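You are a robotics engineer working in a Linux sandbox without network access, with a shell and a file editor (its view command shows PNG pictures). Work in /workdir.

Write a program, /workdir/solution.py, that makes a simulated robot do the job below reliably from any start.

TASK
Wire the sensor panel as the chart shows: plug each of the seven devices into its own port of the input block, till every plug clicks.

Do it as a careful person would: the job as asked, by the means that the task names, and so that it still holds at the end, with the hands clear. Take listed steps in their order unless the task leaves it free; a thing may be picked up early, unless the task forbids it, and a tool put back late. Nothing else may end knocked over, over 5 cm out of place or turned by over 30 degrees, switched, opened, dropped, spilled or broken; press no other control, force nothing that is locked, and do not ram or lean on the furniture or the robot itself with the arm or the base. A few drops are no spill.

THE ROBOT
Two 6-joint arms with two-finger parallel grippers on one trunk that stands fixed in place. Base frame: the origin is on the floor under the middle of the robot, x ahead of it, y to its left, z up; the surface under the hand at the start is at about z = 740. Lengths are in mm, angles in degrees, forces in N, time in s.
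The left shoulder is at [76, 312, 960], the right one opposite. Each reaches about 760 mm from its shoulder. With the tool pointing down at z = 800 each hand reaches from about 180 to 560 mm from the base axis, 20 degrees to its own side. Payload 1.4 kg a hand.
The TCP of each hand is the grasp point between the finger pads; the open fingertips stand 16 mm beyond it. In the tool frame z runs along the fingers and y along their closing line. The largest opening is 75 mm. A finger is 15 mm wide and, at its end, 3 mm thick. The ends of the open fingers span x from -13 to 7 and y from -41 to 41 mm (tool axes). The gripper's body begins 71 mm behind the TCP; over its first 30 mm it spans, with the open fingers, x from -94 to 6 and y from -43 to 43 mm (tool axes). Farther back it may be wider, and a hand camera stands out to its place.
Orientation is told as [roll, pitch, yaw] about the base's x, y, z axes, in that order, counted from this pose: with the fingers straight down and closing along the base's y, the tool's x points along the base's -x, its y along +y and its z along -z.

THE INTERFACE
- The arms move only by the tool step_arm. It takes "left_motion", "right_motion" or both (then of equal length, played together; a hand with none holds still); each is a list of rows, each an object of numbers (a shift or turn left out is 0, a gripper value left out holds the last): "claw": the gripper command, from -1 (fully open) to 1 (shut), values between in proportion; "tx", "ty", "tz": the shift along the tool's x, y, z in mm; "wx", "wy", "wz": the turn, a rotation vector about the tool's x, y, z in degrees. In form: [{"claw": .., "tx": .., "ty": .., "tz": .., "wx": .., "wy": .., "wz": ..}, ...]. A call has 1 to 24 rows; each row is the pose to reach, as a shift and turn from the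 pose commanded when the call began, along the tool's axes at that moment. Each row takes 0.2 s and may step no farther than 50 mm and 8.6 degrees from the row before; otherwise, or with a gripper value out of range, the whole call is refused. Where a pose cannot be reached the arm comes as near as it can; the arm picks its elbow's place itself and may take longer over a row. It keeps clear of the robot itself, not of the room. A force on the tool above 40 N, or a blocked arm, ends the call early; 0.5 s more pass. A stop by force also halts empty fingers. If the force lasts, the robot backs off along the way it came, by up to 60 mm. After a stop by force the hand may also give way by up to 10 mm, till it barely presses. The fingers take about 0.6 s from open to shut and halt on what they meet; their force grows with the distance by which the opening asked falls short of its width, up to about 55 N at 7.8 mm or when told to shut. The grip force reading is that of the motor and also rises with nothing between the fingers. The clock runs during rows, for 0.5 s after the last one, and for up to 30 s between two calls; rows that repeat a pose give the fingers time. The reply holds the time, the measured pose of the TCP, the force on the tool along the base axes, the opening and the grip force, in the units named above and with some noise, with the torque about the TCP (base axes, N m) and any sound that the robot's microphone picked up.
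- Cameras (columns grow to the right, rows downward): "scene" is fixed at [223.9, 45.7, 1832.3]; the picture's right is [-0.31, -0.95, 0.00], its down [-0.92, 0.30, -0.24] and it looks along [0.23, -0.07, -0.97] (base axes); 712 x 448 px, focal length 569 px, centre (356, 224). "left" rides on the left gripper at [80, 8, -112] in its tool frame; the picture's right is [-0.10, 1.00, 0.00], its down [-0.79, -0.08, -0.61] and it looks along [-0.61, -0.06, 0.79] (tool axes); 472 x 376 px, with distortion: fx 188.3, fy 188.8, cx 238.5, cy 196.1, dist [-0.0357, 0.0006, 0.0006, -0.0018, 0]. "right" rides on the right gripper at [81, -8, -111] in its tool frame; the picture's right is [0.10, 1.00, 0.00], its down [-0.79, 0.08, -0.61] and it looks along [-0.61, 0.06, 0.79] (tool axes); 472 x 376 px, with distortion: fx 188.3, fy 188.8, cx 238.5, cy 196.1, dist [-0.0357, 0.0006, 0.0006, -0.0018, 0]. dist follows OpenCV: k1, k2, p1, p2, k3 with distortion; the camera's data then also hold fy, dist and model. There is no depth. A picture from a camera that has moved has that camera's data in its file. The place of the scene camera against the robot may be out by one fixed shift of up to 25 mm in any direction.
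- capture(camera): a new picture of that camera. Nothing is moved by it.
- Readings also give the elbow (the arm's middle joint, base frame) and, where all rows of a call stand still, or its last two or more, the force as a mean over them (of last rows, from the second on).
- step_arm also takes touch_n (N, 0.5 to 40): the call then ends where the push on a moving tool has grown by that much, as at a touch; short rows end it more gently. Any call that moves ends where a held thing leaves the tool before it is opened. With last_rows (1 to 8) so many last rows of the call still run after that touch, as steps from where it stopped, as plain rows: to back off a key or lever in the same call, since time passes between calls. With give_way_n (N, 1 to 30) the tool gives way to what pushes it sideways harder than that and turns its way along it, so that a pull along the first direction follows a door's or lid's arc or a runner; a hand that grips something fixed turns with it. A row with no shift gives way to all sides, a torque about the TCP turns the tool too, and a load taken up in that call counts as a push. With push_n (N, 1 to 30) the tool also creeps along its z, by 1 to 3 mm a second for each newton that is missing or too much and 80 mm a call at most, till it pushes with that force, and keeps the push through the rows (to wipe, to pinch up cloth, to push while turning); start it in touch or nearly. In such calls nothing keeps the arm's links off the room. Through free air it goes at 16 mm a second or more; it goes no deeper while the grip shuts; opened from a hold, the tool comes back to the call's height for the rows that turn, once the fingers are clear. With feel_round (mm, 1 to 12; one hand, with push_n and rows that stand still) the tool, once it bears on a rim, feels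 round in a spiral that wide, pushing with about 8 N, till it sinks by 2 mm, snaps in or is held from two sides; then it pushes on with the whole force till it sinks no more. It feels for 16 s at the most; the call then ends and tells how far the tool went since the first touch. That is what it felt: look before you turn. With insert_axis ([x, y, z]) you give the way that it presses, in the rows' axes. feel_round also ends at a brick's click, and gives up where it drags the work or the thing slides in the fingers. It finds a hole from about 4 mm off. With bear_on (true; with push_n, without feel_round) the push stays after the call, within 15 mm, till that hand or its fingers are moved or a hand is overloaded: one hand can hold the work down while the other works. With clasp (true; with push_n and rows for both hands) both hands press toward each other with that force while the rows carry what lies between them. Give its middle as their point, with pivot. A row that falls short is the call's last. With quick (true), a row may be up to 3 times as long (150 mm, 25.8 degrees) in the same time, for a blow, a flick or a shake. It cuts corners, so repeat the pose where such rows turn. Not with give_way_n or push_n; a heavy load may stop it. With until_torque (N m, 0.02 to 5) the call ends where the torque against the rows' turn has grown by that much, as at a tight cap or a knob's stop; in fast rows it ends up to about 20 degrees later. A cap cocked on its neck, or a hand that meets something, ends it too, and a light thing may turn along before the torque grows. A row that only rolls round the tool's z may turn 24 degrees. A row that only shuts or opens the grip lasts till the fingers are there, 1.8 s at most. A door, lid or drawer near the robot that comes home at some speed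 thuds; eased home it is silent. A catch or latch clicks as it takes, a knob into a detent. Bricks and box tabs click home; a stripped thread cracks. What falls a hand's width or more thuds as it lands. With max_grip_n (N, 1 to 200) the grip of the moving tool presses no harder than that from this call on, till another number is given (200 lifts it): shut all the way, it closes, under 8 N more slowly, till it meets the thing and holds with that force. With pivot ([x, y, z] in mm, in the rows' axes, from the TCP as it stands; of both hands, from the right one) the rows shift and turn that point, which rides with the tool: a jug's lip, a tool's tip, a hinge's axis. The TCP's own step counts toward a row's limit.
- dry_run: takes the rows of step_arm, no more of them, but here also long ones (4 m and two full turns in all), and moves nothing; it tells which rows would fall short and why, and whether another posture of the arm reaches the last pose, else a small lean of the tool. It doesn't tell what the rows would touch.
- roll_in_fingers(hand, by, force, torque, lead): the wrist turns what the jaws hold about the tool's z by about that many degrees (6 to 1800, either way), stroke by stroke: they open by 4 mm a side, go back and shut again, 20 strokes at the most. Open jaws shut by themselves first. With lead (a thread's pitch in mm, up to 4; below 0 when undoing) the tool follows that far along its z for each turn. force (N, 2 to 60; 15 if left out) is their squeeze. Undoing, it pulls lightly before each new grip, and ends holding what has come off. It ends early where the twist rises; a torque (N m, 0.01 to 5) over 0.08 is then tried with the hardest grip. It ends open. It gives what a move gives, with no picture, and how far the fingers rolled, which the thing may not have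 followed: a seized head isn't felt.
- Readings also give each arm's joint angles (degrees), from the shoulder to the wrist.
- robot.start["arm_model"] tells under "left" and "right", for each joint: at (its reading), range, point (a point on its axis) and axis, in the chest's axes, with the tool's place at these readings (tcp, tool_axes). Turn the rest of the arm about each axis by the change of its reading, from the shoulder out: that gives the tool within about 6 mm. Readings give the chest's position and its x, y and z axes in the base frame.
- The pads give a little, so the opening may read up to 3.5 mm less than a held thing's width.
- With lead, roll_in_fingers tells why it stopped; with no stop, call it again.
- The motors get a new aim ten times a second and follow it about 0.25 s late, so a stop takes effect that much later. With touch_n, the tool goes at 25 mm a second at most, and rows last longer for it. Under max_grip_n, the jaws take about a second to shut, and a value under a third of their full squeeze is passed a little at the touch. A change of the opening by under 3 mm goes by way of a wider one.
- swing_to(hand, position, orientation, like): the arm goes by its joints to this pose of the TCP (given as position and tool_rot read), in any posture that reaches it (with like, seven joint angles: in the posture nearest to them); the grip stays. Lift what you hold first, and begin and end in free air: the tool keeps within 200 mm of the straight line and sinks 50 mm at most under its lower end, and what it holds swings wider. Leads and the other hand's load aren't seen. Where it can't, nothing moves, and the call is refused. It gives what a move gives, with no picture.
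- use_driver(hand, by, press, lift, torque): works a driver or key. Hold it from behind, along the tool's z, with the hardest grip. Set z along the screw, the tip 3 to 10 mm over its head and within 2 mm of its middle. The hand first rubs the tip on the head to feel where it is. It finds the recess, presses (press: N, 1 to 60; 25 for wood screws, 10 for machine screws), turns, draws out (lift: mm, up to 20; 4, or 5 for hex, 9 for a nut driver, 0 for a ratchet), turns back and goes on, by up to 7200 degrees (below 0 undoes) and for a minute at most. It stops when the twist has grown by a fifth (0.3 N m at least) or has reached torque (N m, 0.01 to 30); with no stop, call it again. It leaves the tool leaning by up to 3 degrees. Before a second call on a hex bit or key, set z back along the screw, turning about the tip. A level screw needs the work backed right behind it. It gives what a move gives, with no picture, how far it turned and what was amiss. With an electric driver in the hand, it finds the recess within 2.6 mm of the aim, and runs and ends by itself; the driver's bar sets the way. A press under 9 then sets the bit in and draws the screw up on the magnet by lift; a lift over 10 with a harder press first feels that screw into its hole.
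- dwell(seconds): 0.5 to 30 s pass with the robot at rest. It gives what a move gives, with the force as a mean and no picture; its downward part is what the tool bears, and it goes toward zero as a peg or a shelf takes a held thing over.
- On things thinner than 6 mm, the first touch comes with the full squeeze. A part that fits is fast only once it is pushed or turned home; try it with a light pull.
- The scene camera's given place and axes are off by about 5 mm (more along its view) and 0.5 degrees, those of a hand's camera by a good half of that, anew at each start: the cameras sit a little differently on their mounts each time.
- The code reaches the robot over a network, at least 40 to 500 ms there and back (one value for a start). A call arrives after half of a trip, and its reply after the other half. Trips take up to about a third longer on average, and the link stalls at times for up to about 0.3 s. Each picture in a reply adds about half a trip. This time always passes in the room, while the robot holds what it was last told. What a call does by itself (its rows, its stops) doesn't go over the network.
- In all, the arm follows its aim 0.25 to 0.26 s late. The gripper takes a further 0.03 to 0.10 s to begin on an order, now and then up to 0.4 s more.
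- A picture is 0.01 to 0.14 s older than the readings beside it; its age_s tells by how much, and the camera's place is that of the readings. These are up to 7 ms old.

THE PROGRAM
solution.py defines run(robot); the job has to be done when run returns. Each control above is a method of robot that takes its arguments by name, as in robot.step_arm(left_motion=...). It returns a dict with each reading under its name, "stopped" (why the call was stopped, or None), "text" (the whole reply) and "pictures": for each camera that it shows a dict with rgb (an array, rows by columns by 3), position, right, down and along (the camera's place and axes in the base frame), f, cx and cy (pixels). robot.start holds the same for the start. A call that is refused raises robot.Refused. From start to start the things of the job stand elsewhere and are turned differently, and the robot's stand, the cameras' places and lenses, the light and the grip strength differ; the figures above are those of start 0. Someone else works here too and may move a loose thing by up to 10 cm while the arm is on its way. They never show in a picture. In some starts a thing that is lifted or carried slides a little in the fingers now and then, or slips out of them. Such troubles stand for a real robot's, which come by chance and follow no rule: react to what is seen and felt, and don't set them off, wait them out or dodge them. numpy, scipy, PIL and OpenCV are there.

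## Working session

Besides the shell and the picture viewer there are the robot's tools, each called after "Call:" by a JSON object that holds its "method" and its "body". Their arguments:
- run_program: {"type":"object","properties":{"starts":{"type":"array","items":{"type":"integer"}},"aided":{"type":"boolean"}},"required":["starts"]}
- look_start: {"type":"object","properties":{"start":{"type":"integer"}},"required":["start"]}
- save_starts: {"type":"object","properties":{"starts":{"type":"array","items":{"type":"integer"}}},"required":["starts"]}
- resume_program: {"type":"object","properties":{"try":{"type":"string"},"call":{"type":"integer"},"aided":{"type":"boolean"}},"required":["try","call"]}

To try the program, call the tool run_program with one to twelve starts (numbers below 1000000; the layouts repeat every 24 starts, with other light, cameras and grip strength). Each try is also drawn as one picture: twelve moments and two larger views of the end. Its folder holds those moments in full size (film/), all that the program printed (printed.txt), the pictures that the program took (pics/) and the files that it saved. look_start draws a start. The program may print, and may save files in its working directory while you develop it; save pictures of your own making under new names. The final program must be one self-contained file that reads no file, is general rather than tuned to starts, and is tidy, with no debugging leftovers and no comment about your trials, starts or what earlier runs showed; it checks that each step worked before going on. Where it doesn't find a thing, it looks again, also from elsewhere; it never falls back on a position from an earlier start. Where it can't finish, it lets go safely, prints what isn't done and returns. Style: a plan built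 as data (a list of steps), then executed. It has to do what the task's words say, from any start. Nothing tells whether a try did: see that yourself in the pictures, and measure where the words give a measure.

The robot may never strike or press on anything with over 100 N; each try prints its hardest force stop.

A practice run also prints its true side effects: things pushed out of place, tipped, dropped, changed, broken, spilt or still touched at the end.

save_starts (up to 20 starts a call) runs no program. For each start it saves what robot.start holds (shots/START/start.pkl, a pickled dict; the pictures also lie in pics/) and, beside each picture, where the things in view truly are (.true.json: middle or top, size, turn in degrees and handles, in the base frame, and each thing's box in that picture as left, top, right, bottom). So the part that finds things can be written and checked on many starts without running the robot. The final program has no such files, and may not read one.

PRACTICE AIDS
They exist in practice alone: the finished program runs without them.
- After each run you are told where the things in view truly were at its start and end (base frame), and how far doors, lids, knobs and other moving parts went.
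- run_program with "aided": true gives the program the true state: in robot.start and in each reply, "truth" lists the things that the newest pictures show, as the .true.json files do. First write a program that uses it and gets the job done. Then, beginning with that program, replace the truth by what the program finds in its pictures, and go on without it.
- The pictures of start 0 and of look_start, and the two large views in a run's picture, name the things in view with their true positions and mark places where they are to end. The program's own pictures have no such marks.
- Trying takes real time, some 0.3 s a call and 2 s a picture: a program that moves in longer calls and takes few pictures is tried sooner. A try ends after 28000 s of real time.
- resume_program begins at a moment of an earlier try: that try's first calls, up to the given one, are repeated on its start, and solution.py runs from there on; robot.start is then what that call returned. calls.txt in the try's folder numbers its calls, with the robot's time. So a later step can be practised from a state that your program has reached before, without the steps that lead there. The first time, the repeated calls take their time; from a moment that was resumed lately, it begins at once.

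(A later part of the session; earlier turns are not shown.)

```bash
cd /workdir && cat src/i_planning.py src/j_actions.py
```

```text
# ---------------------------------------------------------------- choosing grips and ways

OPEN_GAP, HOLD_GAP, RELEASE_GAP, GRIP_BACK = 32.0, 14.0, 28.0, 33.0
ABOVE_PLUG, ABOVE_SOCKET = 45.0, 22.0


@dataclass
class Grip:
    tool: np.ndarray        # the tool's pose
    held: Plug              # the plug in the tool's frame once the fingers have shut
    cost: float = 0.0


def moved(plug, T):
    return Plug(plug.colour, placed(T, plug.tip), T[:3, :3] @ plug.axis, plug.score)


def laden_balls(held):
    backs = np.arange(5, PLUG_LENGTH, 8)
    return np.vstack([hand_balls(HOLD_GAP), np.c_[held.at(backs), plug_radius(backs) - 3]])


def grip_on(plug, lean, roll, skew):
    """`lean` lies between fingers and plug, with the camera on the nose's side; `roll` is about the plug, `skew` across it."""
    closing = rot(plug.axis, roll) @ unit(np.cross(plug.axis, UP))
    over = np.cross(closing, plug.axis)
    c, s = math.cos(math.radians(lean)), math.sin(math.radians(lean))
    R = rot(over, skew) @ np.stack([s * plug.axis + c * over, closing, c * plug.axis - s * over], 1)
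    fingertips = hand_balls(OPEN_GAP)[hand_balls(OPEN_GAP)[:, 2] > 12, :3]
    lowest = plug.at(GRIP_BACK)[2] + ((fingertips - PAD) @ R[2]).min()
    raised = np.clip(-lowest, -2.5, 2.5) * over
    axis = np.array([s, 0, c])
    return Grip(pose(R, plug.at(GRIP_BACK) + raised - R @ PAD), Plug(plug.colour, PAD - raised @ R + GRIP_BACK * axis, axis))


def best_grip(arm, bench, plug, for_socket=True, limit=14.0):
    """The cheapest grip that the arm reaches, or None. One for a socket leaves the hand clear of the panel there."""
    rise = math.degrees(math.asin(plug.axis[2]))
    if for_socket:
        ideal = float(np.clip(59 + 0.6 * rise, 48, 62))
        ways = grid([ideal, min(ideal + 4, 63), ideal - 4], [0, -8, 8, -16, 16], [0, -10, 10, -20, 20, -28, 28])
        costs = ((ways[:, 0] - ideal) / 6) ** 2 + (ways[:, 1] / 10) ** 2 + (ways[:, 2] / 14) ** 2
    else:
        ways = grid(np.arange(60, 136, 15) + rise, [0, -15, 15, -30, 30], [0, -15, 15, -30, 30])
        costs = ((ways[:, 0] - rise - 85) / 30) ** 2 + (ways[:, 1] / 15) ** 2 + (ways[:, 2] / 14) ** 2
    grips = [grip_on(plug, *way) for way in ways]
    bench.arrange(but=plug)
    poses = [grip.tool for grip in grips]
    costs = costs + np.max([bench.crowding([shifted(T, height * UP) for T in poses], hand_balls(gap), [5, 4, 4])
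                            for height, gap in ((0, OPEN_GAP), (0, HOLD_GAP + 4), (20, OPEN_GAP))], 0)
    best = None
    for index in np.argsort(costs)[:70]:
        if costs[index] > limit:
            break
        grip = grips[index]
        q = arm.joints_for(grip.tool, arm.rest)
        if q is not None:
            grip.cost = costs[index] + (max(60 - q[2], 0) / 12) ** 2
            grip.way = np.r_[ways[index], q[2]].round() #DEV
            if grip.cost < limit and arm.joints_for(shifted(grip.tool, ABOVE_PLUG * UP), q) is not None:
                best, limit = grip, grip.cost
    return best


def upright(held, yaw, tip, give=0.0):
    """The tool's pose that points the held plug down at `tip`; `give` lowers the camera's side by so many degrees."""
    R = tool_axes(yaw, 60)
    R = rot(R[:, 1], -give) @ Rotation.align_vectors([-UP], [R @ held.axis])[0].as_matrix() @ R
    return pose(R, tip - R @ held.tip)


def backed_off(T, yaw):
    return shifted(T, 15 * UP - 35 * heading(yaw))


def best_yaws(arm, bench, held, socket):
    """The directions from which the hand can push the held plug into the socket, cheapest first."""
    seat, choices = standing(socket).tip, []
    for yaw in np.arange(-110, 111, 5.0):
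        hover, pushed = upright(held, yaw, SOCKETS[socket] + ABOVE_SOCKET * UP), upright(held, yaw, seat, give=4)
        q = arm.joints_for(pushed, arm.rest, margin=5.0)
        if q is not None and arm.joints_for(hover, q) is not None:
            leaving = [upright(held, yaw, seat), backed_off(upright(held, yaw, seat), yaw)]
            cost = bench.crowding([hover, pushed], hand_balls(HOLD_GAP), [9, 9, 14]).sum()
            cost += bench.crowding(leaving, hand_balls(RELEASE_GAP), [6, 6, 8]).max()
            choices.append((cost + ((yaw + 15 * arm.sign) / 60) ** 2, yaw))
    note('yaws', [(int(y), round(c, 1)) for c, y in sorted(choices)[:6]]) #DEV
    return [yaw for _, yaw in sorted(choices)]


def lay_down_pose(arm, bench, held, anchor=None):
    """Where to put the held plug down so that it can be taken for a socket: in the open, its nose not away from the robot."""
    now = moved(held, arm.tool())
    level = Rotation.align_vectors([now.axis * [1, 1, 0]], [now.axis])[0].as_matrix() @ arm.tool()[:3, :3]
    pointing = math.degrees(math.atan2(now.axis[1], now.axis[0]))
    ways = grid(np.arange(-190, 91, 28), arm.sign * np.arange(215, 380, 27), np.arange(100, 261, 20))
    centres, axes = np.c_[ways[:, :2], np.full(len(ways), REST_HEIGHT + 2)], heading(ways[:, 2])
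    spare = np.min([np.minimum(bench.lookup(bench.from_edge, centres + ahead * axes) - 15,
                               np.min([tree.query(centres + ahead * axes)[0] for tree in (bench.movable, bench.bendable)], 0))
                    for ahead in (-20, 0, 25)], 0)
    turn = (ways[:, 2] - pointing + 180) % 360 - 180
    costs = (np.maximum(35 - spare, 0) / 8) ** 2 + np.linalg.norm(centres - now.at(GRIP_BACK), axis=1) / 60 + (turn / 90) ** 2 + ((ways[:, 2] - 180) / 70) ** 2
    if anchor is not None:
        away = (centres - anchor) * [1, 1, 0]
        costs += ((np.linalg.norm(away, axis=1) - 200) / 25) ** 2 + 3 * (1 - (unit(away) * axes).sum(1))
    for index in np.argsort(costs)[:60]:
        R = rot(UP, turn[index]) @ level
        T = pose(R, centres[index] - R @ held.at(GRIP_BACK))
        T = shifted(T, max(0, 2 - (placed(T, hand_balls(HOLD_GAP)[:, :3])[:, 2] - hand_balls(HOLD_GAP)[:, 3]).min()) * UP)
        if bench.room([T], hand_balls(OPEN_GAP))[0, 0] > 2 and arm.joints_for(T, arm.rest) is not None:
            note('lay down', ways[index], round(costs[index], 1)) #DEV
            return T
    return None


def route(arm, bench, goal, balls, strain=None):
    """Joint waypoints to the goal: straight, or by way of a place over each end. `strain` prices the pull on a cable."""
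    def leg(A, B):
        poses = glide(A, B, 22, 10)
        cost = bench.crowding(poses, balls, [14, 12, 16]) + (0 if strain is None else np.array([strain(T) for T in poses]))
        return apart(A, B)[0] / 60 + cost.sum()

    def ways_out(T):
        back = unit(np.cross(UP, T[:3, 1]))
        places = [shifted(T, height * UP + aside) for height in (0, 40, 85, 130, 175) if T[2, 3] + height < 290
                  for aside in (np.zeros(3), 60 * back, [-70, 0, 0], [-140, 0, 0])]
        return [(leg(T, place), place) for place in places if arm.joints_for(place, arm.rest) is not None] or [(0, T)]

    def walk(stops):
        path = [arm.q]
        for A, B in zip(stops, stops[1:]):
            part = arm.straight(A, B, path[-1])
            if part is None:
                return None
            path += part
        return path[1:]

    start = arm.tool()
    best_cost, best = leg(start, goal), walk([start, goal])
    if best and best_cost < apart(start, goal)[0] / 60 + 1.5:
        return best
    best_cost = best_cost if best else math.inf
    pairs = [(a + b, apart(A, B)[0] / 60, A, B) for (a, A), (b, B) in itertools.product(ways_out(start), ways_out(goal))]
    for ends, length, A, B in sorted(pairs, key=lambda pair: pair[0] + pair[1])[:150]:
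        if ends + length > best_cost:
            break
        cost = ends + leg(A, B)
        path = walk([start, A, B, goal]) if cost < best_cost - 0.3 else None
        if path:
            best_cost, best = cost, path
    note('route cost', round(best_cost, 1), 'length', round(apart(start, goal)[0] / 60, 1)) #DEV
    return best


# ---------------------------------------------------------------- the job

class Setback(Exception):
    """An attempt has failed; the step starts again from what the pictures show."""


# Places to look from, for the left hand (the right one mirrors them): yaw, tilt, position.
REST = (0, 0, (-200, 440, 230))
FIRST_VIEWS = [(45, -5, (-40, 140, 200)), (90, -20, (10, 130, 170)), (0, 10, (-40, 80, 150)), (-40, 40, (-40, 170, 130)),
               (20, 0, (-80, 100, 220)), (60, -10, (0, 60, 210))]
SURVEY = [(-10, 25, (-110, 260, 185)), (70, -20, (-120, 260, 185)), (95, -20, (50, 260, 185)), (-60, 15, (10, 290, 185))]
ARCH_VIEWS = [(-15, 35, (-140, 140, 205))]


def station(arm, yaw, tilt, position):
    return pose(tool_axes(arm.sign * yaw, tilt), np.multiply(position, [1, arm.sign, 1]))


class Job:

    def __init__(self, robot):
        self.arms = {side: Arm(robot, side) for side in ('left', 'right')}
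        self.bench = Bench()
        self.views = []

    # ---- getting about

    def look(self, arm):
        return arm.look(self.bench.plugged)

    def go(self, arm, goal, gap=None, held=None, strain=None):
        """Takes the hand round the obstacles to the goal. Tells whether it got there."""
        balls = laden_balls(held) if held else hand_balls(max(gap or 0, 2 * round(arm.gap / 2)))
        path = route(arm, self.bench, goal, balls, strain)
        return path is not None and not arm.follow(path, gap)['cut']

    def settle(self, arm, goal, point, allowed, tries=3):
        """Creeps up to the goal, until a point of the tool is off by less than `allowed` (along x, y and z of the tool's heading)."""
        across = unit(goal[:3, 1] * [1, 1, 0])
        for left in range(tries, -1, -1):
            off = np.array([np.cross(across, UP), across, UP]) @ (placed(arm.tool(), point) - placed(goal, point))
            note('settle', off) #DEV
            if (np.abs(off) < allowed).all() or not left:
                return off
            arm.line(goal, speed=0.3)

    def rest(self, side):
        arm = self.arms[side]
        goal = station(arm, *REST)
        if apart(arm.tool(), goal)[0] > 80:
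            self.bench.arrange()
            if not self.go(arm, goal):
                arm.follow([arm.joints_for(goal, arm.rest)])
        return apart(arm.tool(), goal)[0] < 100

    def find_panel(self, side):
        """Learns where the panel is for this arm, and where the fingers are for its camera."""
        arm, views = self.arms[side], []
        for place in FIRST_VIEWS:
            q = arm.joints_for(station(arm, *place), arm.rest)
            if q is None:
                continue
            arm.follow([q], MAX_GAP)
            if not arm.sightings:
                view = arm.snapshot()
                T, share, _ = find_panel(view, TABLE_Z)
                note('first lock', share, inv(T @ inv(view.told))[:3, 3]) #DEV
                if share < 0.6:
                    continue
                panel = view.told @ inv(T)
                turn = math.degrees(math.atan2(panel[1, 0], panel[0, 0]))
                arm.base = inv(pose(rot(UP, turn), [*panel[:2, 3], TABLE_Z]))
            views.append(self.look(arm))
            if len(arm.sightings) >= 4:
                break
        self.bench.note_table([view for view in views if view.locked])
        return len(arm.sightings) >= 2 and arm.find_fingers(views)

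    def survey(self, arm, colours, places):
        """Looks over this arm's side of the table. Gives the loose plugs, and for each the evidence of where its cable ends."""
        bench = self.bench
        bench.arrange()
        if apart(arm.tool(), station(arm, *places[-1]))[0] < apart(arm.tool(), station(arm, *places[0]))[0]:
            places = places[::-1]
        self.views = []
        for place in places:
            if self.go(arm, station(arm, *place), 0.0):
                self.views.append(self.look(arm))
        bench.note_table(self.views)
        area = Bench.CELLS[bench.top & (arm.sign * Bench.CELLS[..., 1] > -40)][:, :2]
        bench.loose[arm.sign], bench.cables[arm.sign], links = [], [], {}
        for colour in colours:
            plugs = find_plugs(self.views, colour, area)
            sockets = [socket for socket in bench.plugged if colour_of(socket) == colour and not any(socket in pair for pair in bench.arches)]
            ends = plugs + [standing(socket) for socket in sockets]
            names = list(range(len(bench.loose[arm.sign]), len(bench.loose[arm.sign]) + len(plugs))) + sockets
            for name, plug in zip(names, ends):
                endings, loose_end = trace_cable(self.views, plug, ends)
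                links.update({(name, names[number]): evidence for number, (evidence, _) in endings.items()})
                bench.cables[arm.sign].append(max(endings.values(), key=lambda ending: ending[0], default=loose_end)[1])
            bench.loose[arm.sign] += plugs
        note('survey', [(i, p.colour[0], round(p.score, 2), p.at(30).round(), round(math.degrees(math.atan2(p.axis[1], p.axis[0]))), round(math.degrees(math.asin(p.axis[2])))) for i, p in enumerate(bench.loose[arm.sign])], {k: round(float(v), 2) for k, v in links.items()}) #DEV
        keep_scene(self, arm) #DEV
        return bench.loose[arm.sign], links

    # ---- handling a plug

    def pick(self, arm, plug, grip, for_socket=True):
        """Takes the plug and lifts it. Gives its pose in the tool's frame."""
        bench = self.bench
        bench.arrange()
        if not self.go(arm, shifted(grip.tool, ABOVE_PLUG * UP), OPEN_GAP):
            raise Setback('the way to the plug is blocked')
        close = self.look(arm)
        seen = fit_plug(self.views + [close] * 3, plug, 2.5, 6)
        note('close', seen.at(30) - plug.at(30), seen.axis, round(seen.score, 2), round(plug_score([close], seen), 2)) #DEV
        if plug_score([close], seen) < 0.2:
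            raise Setback('the plug is not where it was')
        plug.tip, plug.axis = seen.tip, seen.axis
        grip = best_grip(arm, bench, plug, for_socket, grip.cost + 6) or grip
        note('grip', grip.way, round(grip.cost, 1)) #DEV
        arm.line(shifted(grip.tool, 12 * UP), speed=0.4)
        self.settle(arm, shifted(grip.tool, 12 * UP), PAD, [2.5, 3.5, 5], 2)
        for deeper in (2, 7, 13):
            arm.line(shifted(grip.tool, -deeper * UP), speed=0.2, free=False)
            if arm.tool()[2, 3] < grip.tool[2, 3] + 1.5:
                break
        view = self.look(arm)
        lying = slide_plug(view, plug, np.array([plug.axis, np.cross(plug.axis, UP)]), [2.0, 2.0])
        note('at grip', lying.tip - plug.tip, round(lying.score, 2), 'tool off', arm.tool()[:3, 3] - grip.tool[:3, 3]) #DEV
        lying = moved(lying if lying.score > 0.2 else plug, inv(arm.tool()))
        axis = unit(lying.axis * [1, 0, 1])
        held = Plug(plug.colour, lying.at(GRIP_BACK) * [1, 0, 1] + GRIP_BACK * axis, axis)
        note('held back', round((held.tip - PAD) @ axis, 1), 'deep', round(np.cross(axis, held.tip - PAD)[1], 1), 'side', lying.at(GRIP_BACK)[1].round(1), 'lean', round(math.degrees(math.atan2(axis[0], axis[2])))) #DEV
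        arm.grip(0)
        bench.loose[arm.sign] = [other for other in bench.loose[arm.sign] if other is not plug]
        bench.cables[arm.sign] = [cable for cable in bench.cables[arm.sign] if np.linalg.norm(cable - plug.at(PLUG_LENGTH), axis=1).min() > 8]
        bench.arrange()
        arm.line(shifted(arm.tool(), 30 * UP), speed=0.5)
        return self.check_hold(arm, held)

    def check_hold(self, arm, held):
        """Looks how far the plug has slid along its axis; fails if it is not in the fingers."""
        view = self.look(arm)
        T = view.T @ inv(arm.mount)
        seen = moved(slide_plug(view, moved(held, T), (T[:3, :3] @ held.axis)[None], [5.0]), inv(T))
        note('hold gap', arm.gap, 'slide', round((seen.tip - held.tip) @ held.axis, 1), 'score', round(seen.score, 2), 'tip', seen.tip) #DEV
        if not 10 < arm.gap < 18.5:
            raise Setback('the plug is not in the fingers')
        return seen if seen.score > 0.25 else held

    def insert(self, arm, held, socket, strain):
        """Carries the held plug to the socket and pushes it home."""
        bench, mouth = self.bench, SOCKETS[socket]
        for yaw in best_yaws(arm, bench, held, socket)[:3]:
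            if self.go(arm, upright(held, yaw, mouth + ABOVE_SOCKET * UP), held=held, strain=strain):
                break
        else:
            raise Setback('the way to the socket is blocked')

        def tip():
            return rot(UP, -yaw) @ (placed(arm.tool(), held.tip) - mouth)
        for ahead in (-2.5, -6, 1, -2.5, -9, 4):
            held = self.check_hold(arm, held)
            goal = upright(held, yaw, mouth + ahead * heading(yaw))
            arm.line(shifted(goal, 6 * UP), speed=0.3)
            self.look(arm)
            self.settle(arm, shifted(goal, 6 * UP), held.tip, [1.8, 1.0, 4])
            note('before', socket, 'yaw', yaw, 'ahead', ahead, 'tip', tip()) #DEV
            arm.line(shifted(goal, -14 * UP), speed=0.08, free=False)
            self.look(arm)
            note('lowered tip', tip(), 'axis', rot(UP, -yaw) @ arm.tool()[:3, :3] @ held.axis) #DEV
            if tip()[2] < -3 and np.hypot(*tip()[:2]) < 10:
                for force in (6, 12, 18, 24):
                    reply = arm.press(placed(arm.tool(), held.tip), -force * UP)
                    note('pressed', force, 'F', reply[arm.side + '_ft_force'], 'tip', tip(), 'axis', rot(UP, -yaw) @ arm.tool()[:3, :3] @ held.axis, 'snap' in reply['text']) #DEV
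                    if 'snap' in reply['text'] or reply['cut']:
                        break
                self.look(arm) #DEV
                arm.relax()
                if 'snap' in reply['text']:
                    break
            arm.line(shifted(arm.tool(), (12 - tip()[2]) * UP), speed=0.3, free=False)
        else:
            raise Setback('the plug does not click')
        bench.plugged.append(socket)
        arm.grip(RELEASE_GAP)
        arm.line(backed_off(arm.tool(), yaw), speed=0.5)

    def lay_down(self, arm, held, anchor=None, strain=None):
        """Puts the held plug on the table, opens the fingers and lifts the hand."""
        goal = lay_down_pose(arm, self.bench, held, anchor)
        if goal is not None and self.go(arm, shifted(goal, 20 * UP), held=held, strain=strain):
            arm.line(goal, speed=0.3, free=False)
        arm.grip(OPEN_GAP)
        arm.line(shifted(arm.tool(), 45 * UP), speed=0.5)

    def plug_in(self, socket, mate):
        """Plugs a lead into the socket: the one that hangs from the socket `mate` if that is plugged, else a free one."""
        side = 'left' if SOCKETS[socket][1] > 0 else 'right'
        arm, bench, colour = self.arms[side], self.bench, colour_of(socket)
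        tethered = mate in bench.plugged
        if socket in PORTS and not tethered: return False #DEV
        anchor = standing(mate).at(PLUG_LENGTH) if tethered else None
        colours = {colour_of(device) for device, port in WIRING if SOCKETS[device][1] * arm.sign > 0 and port not in bench.plugged}
        self.rest('left' if side == 'right' else 'right')
        for attempt in range(4):
            held = None

            def strain(T):
                return (max(np.linalg.norm(placed(T, held.at(PLUG_LENGTH)) - anchor) - TETHER + 30, 0) / 10) ** 2 if tethered else 0.0
            try:
                plugs, links = self.survey(arm, sorted(colours), SURVEY + ARCH_VIEWS * tethered)
                ties = [max(links.get((number, mate), -1), links.get((mate, number), -1)) for number in range(len(plugs))]
                wanted = [plug for plug in plugs if plug.colour == colour]
                if tethered and wanted:
                    tie, plug = max(((tie + 0.1 * plug.score, plug) for tie, plug in zip(ties, plugs) if plug in wanted), key=lambda pair: pair[0])
                    wanted = [plug] * bool(tie > 0.2 or colour != 'yellow')
                for for_socket in (True, False):
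                    choices = [(plug, best_grip(arm, bench, plug, for_socket, 14 if for_socket else 40)) for plug in wanted]
                    note('choices', for_socket, [(plugs.index(p), g and (g.way, round(g.cost, 1))) for p, g in choices]) #DEV
                    choices = [(plug, grip) for plug, grip in choices if grip]
                    if choices:
                        break
                else:
                    raise Setback('no plug can be taken')
                plug, grip = min(choices, key=lambda choice: choice[1].cost - 5 * choice[0].score)
                held = self.pick(arm, plug, grip, for_socket)
                if not for_socket:
                    raise Setback('the plug lies awkwardly')
                self.insert(arm, held, socket, strain)
                if tethered:
                    bench.arches[mate, socket] = arch(standing(mate), standing(socket))
                return True
            except Setback as setback:
                note('SETBACK', socket, setback) #DEV
                if held is not None and arm.gap > 5:
                    self.lay_down(arm, held, anchor, strain)
                else:
                    arm.grip(OPEN_GAP)
        return False


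def make_plan():
    plan = [(step, side) for step in (Job.rest,) for side in ('left', 'right')]
    plan += [(step, side) for side in ('left', 'right') for step in (Job.find_panel, Job.rest)]
    for device, port in WIRING:
        plan += [(Job.plug_in, device, port), (Job.plug_in, port, device)]
    return plan + [(Job.rest, side) for side in ('left', 'right')]


def run(robot):
    job = Job(robot)
    for step, *arguments in make_plan():
        note('=== STEP', step.__name__, arguments) #DEV
        if not step(job, *arguments):
            print('Not done:', step.__name__, *arguments)
            if step is Job.find_panel:
                return
```

```bash
cd /workdir && cat src/c_panel.py src/d_hand.py src/e_plugs.py src/f_chain.py
```

```text
# ---------------------------------------------------------------- the panel
# Panel frame: origin on the table under the panel's middle, x away from the robot, y to the left.

PLATE, BLOCK = (104.6, 184.5), (95.2, 51.5)        # half sizes
DEVICE_HALF_WIDTH, DEVICE_FROM, DEVICE_TO = 14.9, 113.0, 181.5
PLATE_TOP = 8.3
BOX_TOP, SOCKET_TOP = PLATE_TOP + 22.0, PLATE_TOP + 27.6
DEVICE_SOCKET_Y, PORT_Y = 127.9, 21.0
BORE = {'yellow': 4.2, 'green': 5.05, 'black': 5.9}
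DEVICES = {'NETWORK': (72, 1, 'green'), 'BIN A': (24, 1, 'yellow'), 'BIN B': (-24, 1, 'yellow'), 'BIN C': (-72, 1, 'yellow'),
           'SUPPLY': (72, -1, 'black'), 'NEST': (24, -1, 'yellow'), 'VACUUM': (-24, -1, 'yellow')}
PORTS = {'NET': (72, 1, 'green'), '1': (24, 1, 'yellow'), '3': (-24, 1, 'yellow'), '5': (-72, 1, 'yellow'),
         '24 V': (72, -1, 'black'), '2': (24, -1, 'yellow'), '6': (-72, -1, 'yellow')}
SOCKETS = {name: np.array([x, side * y, SOCKET_TOP])
           for table, y in ((DEVICES, DEVICE_SOCKET_Y), (PORTS, PORT_Y)) for name, (x, side, _) in table.items()}
CAP = np.array([-24, -PORT_Y, PLATE_TOP + 32.7])


def device_box(name):
    x, side, _ = DEVICES[name]
    near, far = sorted([side * DEVICE_FROM, side * DEVICE_TO])
    return np.array([x - DEVICE_HALF_WIDTH, near, PLATE_TOP]), np.array([x + DEVICE_HALF_WIDTH, far, BOX_TOP])


def panel_outline():
    outline = Outline()
    outline.add_box([-PLATE[0], -PLATE[1], 0], [*PLATE, PLATE_TOP], 'yellow', 1, 5)
    outline.add_box([-BLOCK[0], -BLOCK[1], PLATE_TOP], [*BLOCK, BOX_TOP], 'light', 0, 5)
    for name, (x, side, colour) in DEVICES.items():
        channel, sign = ('light', -1) if colour == 'black' else (colour, 1)
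        outline.add_box(*device_box(name), channel, sign, 4)
        for edge, y in itertools.product((-1, 1), np.linspace(145, 177, 8)):
            outline.add([x + 8.3 * edge, side * y, BOX_TOP + 0.2], [0, 1, 0], [edge, 0, 0], channel, -sign)
    for name, (_, _, colour) in {**DEVICES, **PORTS}.items():
        outline.add_dark_disc(SOCKETS[name], BORE[colour], name)
    outline.add_dark_disc(CAP, 9.1)
    for x, y in itertools.product((-96, 96), (-90, 90)):
        outline.add_dark_disc(np.array([x, y, PLATE_TOP]), 3.35)
    return outline.finish()


PANEL = panel_outline()


def panel_pattern(points):
    """Weights of table, yellow and green at these points of the panel's plan."""
    x, y = points[..., 0], points[..., 1]
    beyond = np.maximum(np.abs(x) - PLATE[0], np.abs(y) - PLATE[1])
    weights = np.stack([np.where(beyond < 0, -1.0, 0.5 * (beyond < 25)), -1.0 * (beyond < 0), 0.0 * x], -1)
    for name, (_, _, colour) in DEVICES.items():
        low, high = device_box(name)
        if colour != 'black':
            weights[(x > low[0]) & (x < high[0]) & (y > low[1]) & (y < high[1]), 1 if colour == 'yellow' else 2] = 3.0
    return weights.astype(np.float32)


def find_panel(view, table_z):
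    """Searches a whole picture for the panel. Gives the camera's pose in the panel frame, share and information."""
    cell, eye = 4.0, view.told[:3, 3]
    xs, ys = eye[0] + np.arange(-500, 501, cell), eye[1] + np.arange(-600, 601, cell)
    uv = view.project(grid(xs, ys, [table_z + 0.7 * BOX_TOP]).reshape(len(xs), len(ys), 3), view.told)
    yellow, green = sample(view.channel['yellow'], uv), sample(view.channel['green'], uv)
    plan = np.dstack([ramp(-yellow, 0.08, 0.16), ramp(yellow, 0.25, 0.45), ramp(green, 0.3, 0.5) * (yellow > -0.1)])
    plan = (plan * view.shows(uv)[..., None]).astype(np.float32)
    span = np.arange(-232, 233, cell)
    cells = grid(span, span, [0]).reshape(len(span), len(span), 3)
    guesses = []
    for turn in range(-32, 33, 4):
        score = cv2.matchTemplate(plan, panel_pattern(cells @ rot(UP, turn)), cv2.TM_CCORR)
        i, j = np.unravel_index(score.argmax(), score.shape)
        guesses.append((score[i, j], turn, xs[i] - span[0], ys[j] - span[0]))
    _, turn, x, y = max(guesses)
    return lock_on_panel(view, inv(pose(rot(UP, turn), [x, y, table_z])) @ view.told)


def lock_on_panel(view, T, without=()):
    """Fits the panel's outline from a rough pose, starting again from poses near it until the fit is clear."""
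    random = np.random.default_rng(0)
    in_sight = PANEL.point[view.shows(view.project(PANEL.point, T))]
    middle = pose(np.eye(3), in_sight.mean(0) if len(in_sight) else np.zeros(3))
    best = (T, 0.0, np.zeros((6, 6)))
    for attempt in range(16):
        jolt = random.normal(size=6) * [5, 5, 8, 0.05, 0.05, 0.03] * (attempt > 0)
        guess = nudged(middle, jolt) @ inv(middle) @ (best[0] if attempt % 2 else T)
        fit = PANEL.track(view, guess, [12, 12, 10, 8, 8, 6, 6, 5, 4, 3, 2, 2], (20, 0.08), without)
        best = max(best, fit, key=lambda fit: fit[1])
        if best[1] > 0.7:
            break
    return best


# ---------------------------------------------------------------- the hand's shape (tool frame)

PAD = np.array([0.0, 0.0, 11.0])        # the point between the pads that is put on a plug's axis
FINGER_Z = [-52, -40, -32, -25, -20, -12, -8, 0, 3, 13, 16]
FINGER_BACK = [-92, -48, -36, -31.8, -28.8, -24, -21.7, -16.5, -14.6, -5.2, -3]     # x of the slanted edge
FINGER_THICKNESS = [25, 19.2, 15.9, 12.9, 10.8, 7.4, 6.6, 5.1, 4.6, 2.8, 2.5]
FINGER_FRONT = 7.0      # x of the straight edge, on the camera's side


def hand_silhouette(gap):
    """Convex pieces of the gripper that its own camera sees."""
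    def piece(outline, side=1, offset=0.0):
        return np.array([[FINGER_FRONT, side * (offset + y), z] for y, z in outline], float)
    pieces = [piece([(-37, -63), (37, -63), (38, -90), (20, -101), (20, -112), (-20, -112), (-20, -101), (-38, -90)])]
    for side in (-1, 1):
        pieces.append(np.vstack([piece([(0, 16), (3, 16), (7.4, -12), (0, -12)], side, gap / 2), [-25, side * gap / 2, -12]]))
        pieces.append(np.vstack([piece([(0, -12), (7.4, -12), (21, -42), (25, -62), (10, -80), (0, -80)], side, gap / 2),
                                 [[-25, side * gap / 2, -12], [-60, side * gap / 2, -60]]]))
    return pieces


def finger_outline(gap):
    outline, faces = Outline(), ([1, 0, 0], [-1, 0, 0])
    for side in (-1, 1):
        def outer(z):
            return np.array([FINGER_FRONT, side * (gap / 2 + np.interp(z, FINGER_Z, FINGER_THICKNESS)), z])

        def inner(z):
            return np.array([np.interp(z, FINGER_Z, FINGER_BACK), side * gap / 2, z])

        for edge, out, lowest in ((outer, side, -39), (inner, -side, -31)):
            for z in np.arange(lowest, 13, 1.5):
                outline.add(edge(z), unit(edge(z + 0.3) - edge(z - 0.3)), [0, out, 0], 'light', -1, faces)
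        for y in (0.3, 0.8, 1.3):
            outline.add([FINGER_FRONT, side * (gap / 2 + y), 14.6], [0, 1, 0], UP, 'light', -1, faces)
    return outline.finish()


@functools.lru_cache
def hand_balls(gap):
    """Balls (x, y, z, radius) that fill the fingers, the gripper's body, the wrist and the camera on its stalk."""
    balls = [[x, y, z, 12] for x, y, z in grid([-82, -57, -32, -6], [-31, -10, 10, 31], [-76, -95])]
    balls += [[-44, 0, -130, 35], [-44, 0, -167, 45], [-44, 0, -230, 45], [87, -6, -119, 15], [87, 6, -119, 15]]
    balls += [[x, 0, -128, 10] for x in (5, 25, 45, 65)]
    for side, z in itertools.product((-1, 1), (16, 13, 8, 3, -4, -12, -22, -32, -42, -52)):
        back, thickness = np.interp(z, FINGER_Z, FINGER_BACK), np.interp(z, FINGER_Z, FINGER_THICKNESS)
        for x in np.linspace(back, FINGER_FRONT, 2 + int((FINGER_FRONT - back) / 12)):
            taper = np.interp(x, [back, FINGER_FRONT], [0.6, 1])
            balls += [[x, side * (gap / 2 + y), z, 0] for y in (0, thickness * taper)]
    return np.array(balls, float)


# ---------------------------------------------------------------- plugs and cables

PLUG_LENGTH, BODY_FROM, BODY_TO, BODY_RADIUS, REST_HEIGHT = 54.0, 22.0, 40.0, 7.6, 8.0
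CABLE_RADIUS, CABLE_LENGTH = 2.3, 295.0


def plug_radius(back):
    """Radius of a plug so far behind its tip: nose, nut, coloured body, taper, cable."""
    return np.interp(back, [0, 10.9, 11, BODY_FROM - 0.1, BODY_FROM, BODY_TO, PLUG_LENGTH], [5, 5, 9, 9, BODY_RADIUS, BODY_RADIUS, CABLE_RADIUS + 0.5])


def plug_probes():
    """Places on and beside a plug (back from the tip, sideways), and whether they should have its colour."""
    probes = []
    for back in np.arange(25, 53, 3.0):
        radius = plug_radius(back)
        probes += [(back, side * (radius - 1.5), 1) for side in (-1, 1)] + [(back, side * (radius + 1.5), -1) for side in (-1, 1)]
    for side in (-4.5, -1.5, 1.5, 4.5):
        probes += [(BODY_FROM + step, side, 1) for step in (1.5, 3.5)] + [(BODY_FROM - step, side, -1) for step in (1.5, 3.5)]
    probes += [(back, 0, 1) for back in (30, 38, 46, 55)] + [(back, side * 12, -1) for back in (28, 42) for side in (-1, 1)]
    return np.array(probes).T


PROBE_BACK, PROBE_SIDE, PROBE_SIGN = plug_probes()
PROBE_RISE = np.sqrt(np.maximum(plug_radius(np.maximum(PROBE_BACK, BODY_FROM)) ** 2 - PROBE_SIDE ** 2, 0)) * (PROBE_BACK < BODY_FROM + 4)


@dataclass(eq=False)
class Plug:
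    colour: str
    tip: np.ndarray
    axis: np.ndarray        # the way the nose points
    score: float = 0.0

    def at(self, back):
        return self.tip - np.multiply.outer(back, self.axis)


def tint(view, colour, widened=False):
    """Per pixel: 0.5 where it has this colour, -0.5 where it has not; and whether the pixel can tell."""
    if (colour, widened) not in view.tints:
        r, g, b = np.moveaxis(view.rgb, 2, 0)
        if colour == 'yellow':
            level = ramp(view.channel['yellow'], 0.05, 0.5)
        elif colour == 'green':
            level = ramp((g - np.maximum(r, 0.8 * b)) / (r + g + b + 40), 0.02, 0.18)
        else:
            level = 1 - ramp((view.rgb.max(2) + 1.5 * np.maximum(b - r, 0)) / view.table_level, 0.4, 0.8)
        alike = [device_box(name) for name in DEVICES if colour in (DEVICES[name][2], 'black')]
        alike += [PANEL.boxes[1]] * (colour == 'black')
        known = ~view.blind & ~(view.cover([grid(*zip(low, high + [0, 0, 4])) for low, high in alike], 2) & (level > 0.2))
        known[[0, -1]] = known[:, [0, -1]] = False
        level = cv2.dilate(level * known, np.ones((3, 3))) if widened else level
        view.tints[colour, widened] = np.dstack([(level - 0.5) * known, known]).astype(np.float32)
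    return view.tints[colour, widened]


def probe_plugs(view, colour, tips, axes):
    """How well each probe of each supposed plug agrees with the picture, and whether it is in sight."""
    toward = view.T[:3, 3] - (tips - 30 * axes)
    side = unit(np.cross(axes, toward))
    points = (tips[:, None] - PROBE_BACK[:, None] * axes[:, None] + PROBE_SIDE[:, None] * side[:, None]
              + PROBE_RISE[:, None] * np.cross(side, axes)[:, None])
    seen = sample(tint(view, colour), view.project(points))
    clear = ~PANEL.hides(view.T[:3, 3], tips - 30 * axes)[:, None]
    return 2 * seen[..., 0] * PROBE_SIGN * clear, seen[..., 1] * clear


def plug_evidence(views, colour, tips, axes):
    """Agreement (up to 1) of the probes on each plug and of those beside it; what few pictures show counts for less."""
    groups = np.stack([PROBE_SIGN > 0, PROBE_SIGN < 0], 1).astype(np.float32)
    agreement, count = 0.0, 0.3 * groups.sum(0)
    for view in views:
        agrees, known = probe_plugs(view, colour, tips, axes)
        agreement, count = agreement + agrees @ groups, count + known @ groups
    return agreement / count


def plug_score(views, plug):
    evidence = plug_evidence(views, plug.colour, plug.tip[None], plug.axis[None])
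    return float(min(evidence.mean(), evidence.min() + 0.25))


def climb(score, start, spread, rounds=9, count=160):
    """Cross-entropy search for the highest score near `start`."""
    random = np.random.default_rng(0)
    mean, covariance = np.array(start, float), np.diag(np.square(spread))
    for _ in range(rounds):
        trials = random.multivariate_normal(mean, covariance, count)
        best = trials[np.argsort(score(trials))[-count // 8:]]
        covariance = 0.25 * covariance + 0.75 * (best - mean).T @ (best - mean) / len(best)
        mean = best.mean(0)
    return mean


def fit_plug(views, plug, shift=3.0, turn=8.0):
    """The plug's pose refined against the pictures. It can't lie in the table, and mostly lies on it."""
    def unpack(trials):
        axes = heading(trials[:, 3], trials[:, 4])
        return trials[:, :3] + 30 * axes, axes

    def score(trials):
        tips, axes = unpack(trials)
        lowest = np.min([tips[:, 2] - back * axes[:, 2] - radius for back, radius in ((2, 4), (12, 8), (36, 7.6))], 0)
        return plug_evidence(views, plug.colour, tips, axes).mean(1) - 0.006 * np.minimum(np.abs(lowest), 4 - np.minimum(lowest, 0))

    start = [*plug.at(30), math.degrees(math.atan2(plug.axis[1], plug.axis[0])), math.degrees(math.asin(plug.axis[2]))]
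    tips, axes = unpack(climb(score, start, [shift] * 3 + [turn] * 2)[None])
    fitted = Plug(plug.colour, tips[0], axes[0])
    fitted.score = plug_score(views, fitted)
    if abs(fitted.axis[2] - 0.07) < 0.1 and fitted.at(30)[2] < REST_HEIGHT + 2:
        fitted.axis = unit(fitted.axis * [1, 1, 0])
        fitted.tip = np.array([*fitted.tip[:2], REST_HEIGHT])
    return fitted


def slide_plug(view, plug, directions, spread):
    """The plug shifted along these directions only, to where one picture shows it."""
    def score(shifts):
        evidence = plug_evidence([view], plug.colour, plug.tip + shifts @ directions, np.tile(plug.axis, (len(shifts), 1)))
        return evidence.mean(1) - ((shifts / spread) ** 2).sum(1) / 150

    best = climb(score, np.zeros(len(spread)), spread, rounds=5, count=80)
    return Plug(plug.colour, plug.tip + best @ directions, plug.axis, score(best[None])[0])


def is_credible(views, plug):
    """A loose plug is seen from two places, rests on something, and a cable leaves it."""
    spine = plug.at(np.arange(2, PLUG_LENGTH, 5))
    room = np.minimum(PANEL.distance(spine), spine[:, 2]) - plug_radius(np.arange(2, PLUG_LENGTH, 5))
    return (plug.score > 0.3 and -4 < room.min() < 14 and sum(plug_score([view], plug) > 0.25 for view in views) >= 2
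            and cable_evidence(views, plug.colour, plug.at(np.array([56.0, 60, 64]))).mean() > 0.1)


def find_plugs(views, colour, area):
    """The loose plugs of one colour over these points (x, y) of the table."""
    seeds = np.vstack([np.c_[area, np.full(len(area), z)] for z in np.arange(REST_HEIGHT, 50, 5.5)])
    cross = np.array([[0, 0, 0], [4.5, 0, 0], [-4.5, 0, 0], [0, 4.5, 0], [0, -4.5, 0]])
    for offsets, needed in ((cross[:1], 0.1), (cross, 0.15)):
        seen = sum(sample(tint(view, colour), view.project(seeds[:, None] + offsets)).mean(1) for view in views)
        level = seen[:, 0] / (seen[:, 1] + 0.5)
        seeds, level = seeds[level > needed], level[level > needed]
    seeds = seeds[np.argsort(-level)]
    seeds = seeds[PANEL.distance(seeds) > 5]
    axes = heading(*grid(np.arange(0, 360, 15), [0, -22]).T)
    guesses = []
    while len(seeds) and len(guesses) < 150:
        scores = plug_evidence(views, colour, seeds[0] + 32 * axes, axes).mean(1)
        guesses.append(Plug(colour, seeds[0] + 32 * axes[scores.argmax()], axes[scores.argmax()], scores.max()))
        seeds = seeds[np.linalg.norm(seeds - seeds[0], axis=1) > 6]
    plugs = []

    def is_new(plug):
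        return all(np.linalg.norm(other.at(np.arange(20, 50, 4)) - plug.at(32), axis=1).min() > 11 for other in plugs)

    for guess in sorted(guesses, key=lambda plug: -plug.score)[:40]:
        if guess.score > 0.2 and is_new(guess):
            plug = fit_plug(views, guess)
            if is_new(plug) and is_credible(views, plug):
                plugs.append(plug)
    return plugs


def cable_evidence(views, colour, points):
    """Above zero where the pictures agree that a cable of this colour may be."""
    total, count = 0.0, 0.0
    for view in views:
        level, known = sample(tint(view, colour, widened=True), view.project(points)).T
        known = known * ~PANEL.hides(view.T[:3, 3], points)
        total, count = total + known * np.clip(4 * level + 0.6, -1.4, 1.0), count + known
    return total / np.maximum(count, 3)


def trace_cable(views, plug, others):
    """Follows a plug's cable through the pictures. Gives (evidence, path) for each of the other plugs it may end at."""
    step, width = 7.0, 120
    bends = np.vstack([[0, 0], 0.2 * heading(np.arange(0, 360, 60))[:, :2], 0.45 * heading(np.arange(0, 360, 30))[:, :2]])
    paths, ways, scores = plug.at(PLUG_LENGTH) + grid(*[[-1.5, 0, 1.5]] * 3)[:, None], np.tile(-plug.axis, (27, 1)), np.zeros(27)
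    endings = {}
    for count in range(1, int((CABLE_LENGTH + 30) / step)):
        across = unit(np.cross(ways, [0.01, 0.02, 1]))
        turned = unit(ways[:, None] + bends[:, :1] * across[:, None] + bends[:, 1:] * np.cross(ways, across)[:, None]).reshape(-1, 3)
        parent = np.repeat(np.arange(len(ways)), len(bends))
        points = paths[parent, -1] + step * turned
        points[:, 2] = np.maximum(points[:, 2], CABLE_RADIUS)
        turned = unit(points - paths[parent, -1])
        total = scores[parent] + cable_evidence(views, plug.colour, points) - 2.5 * ((turned - ways[parent]) ** 2).sum(1)
        order = np.argsort(-total)
        cells = np.round(points[order] / 3.5) @ [1e6, 1e3, 1]
        keep = order[np.sort(np.unique(cells, return_index=True)[1])[:width]]
        paths, ways, scores = np.concatenate([paths[parent[keep]], points[keep, None]], 1), turned[keep], total[keep]
        if count * step > CABLE_LENGTH - 35:
            for number, other in enumerate(others):
                arrived = (np.linalg.norm(paths[:, -1] - other.at(PLUG_LENGTH), axis=1) < 7) & (ways @ other.axis > 0.6)
                if other is not plug and arrived.any() and scores[arrived][0] / count > endings.get(number, (-9,))[0]:
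                    endings[number] = (scores[arrived][0] / count, paths[arrived][0])
    return endings, (scores[0] / count, paths[0])


# ---------------------------------------------------------------- the arms

class Chain:
    """An arm's kinematics in the base frame."""

    JOINTS = [0, 1, 3, 4, 5, 6]

    def __init__(self, start, side):
        model, chest = start['arm_model'][side], np.array(start['chest position'])
        self.at = np.array(model['at'])[self.JOINTS]
        self.low, self.high = np.array(model['range'])[self.JOINTS].T
        self.point = np.array(model['point'])[self.JOINTS] + chest
        self.axis = unit(model['axis'])[self.JOINTS]
        self.tool = pose(squared_up(model['tool_axes']), model['tcp'] + chest)

    def forward(self, q):
        """The tool's pose, and a point and the direction of each joint's axis."""
        R, p = np.eye(3), np.zeros(3)
        points, axes = [], []
        for axis, point, angle in zip(self.axis, self.point, np.radians(q - self.at)):
            points.append(R @ point + p)
            axes.append(R @ axis)
            turn = cv2.Rodrigues(axis * angle)[0]
            p, R = p + R @ (point - turn @ point), R @ turn
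        return pose(R, p) @ self.tool, np.array(points), np.array(axes)

    def solve(self, T, q, margin):
        """Joint angles for T, at least `margin` degrees within their ranges, and by how much they miss it."""
        low, high = self.low + margin, self.high - margin
        low[2] += 5 * margin        # a stretched elbow positions poorly
        q = np.clip(q, low, high)
        for _ in range(25):
            F, points, axes = self.forward(q)
            error = np.r_[T[:3, 3] - F[:3, 3], 200 * cv2.Rodrigues(T[:3, :3] @ F[:3, :3].T)[0].ravel()]
            if np.linalg.norm(error) < 0.1:
                break
            J = np.vstack([np.cross(axes, F[:3, 3] - points).T, 200 * axes.T])
            step = np.degrees(np.linalg.solve(J.T @ J + 30 * np.eye(6), J.T @ error))
            q = np.clip(q + step / max(1, np.abs(step).max() / 25), low, high)
        return q, np.linalg.norm(error)
```

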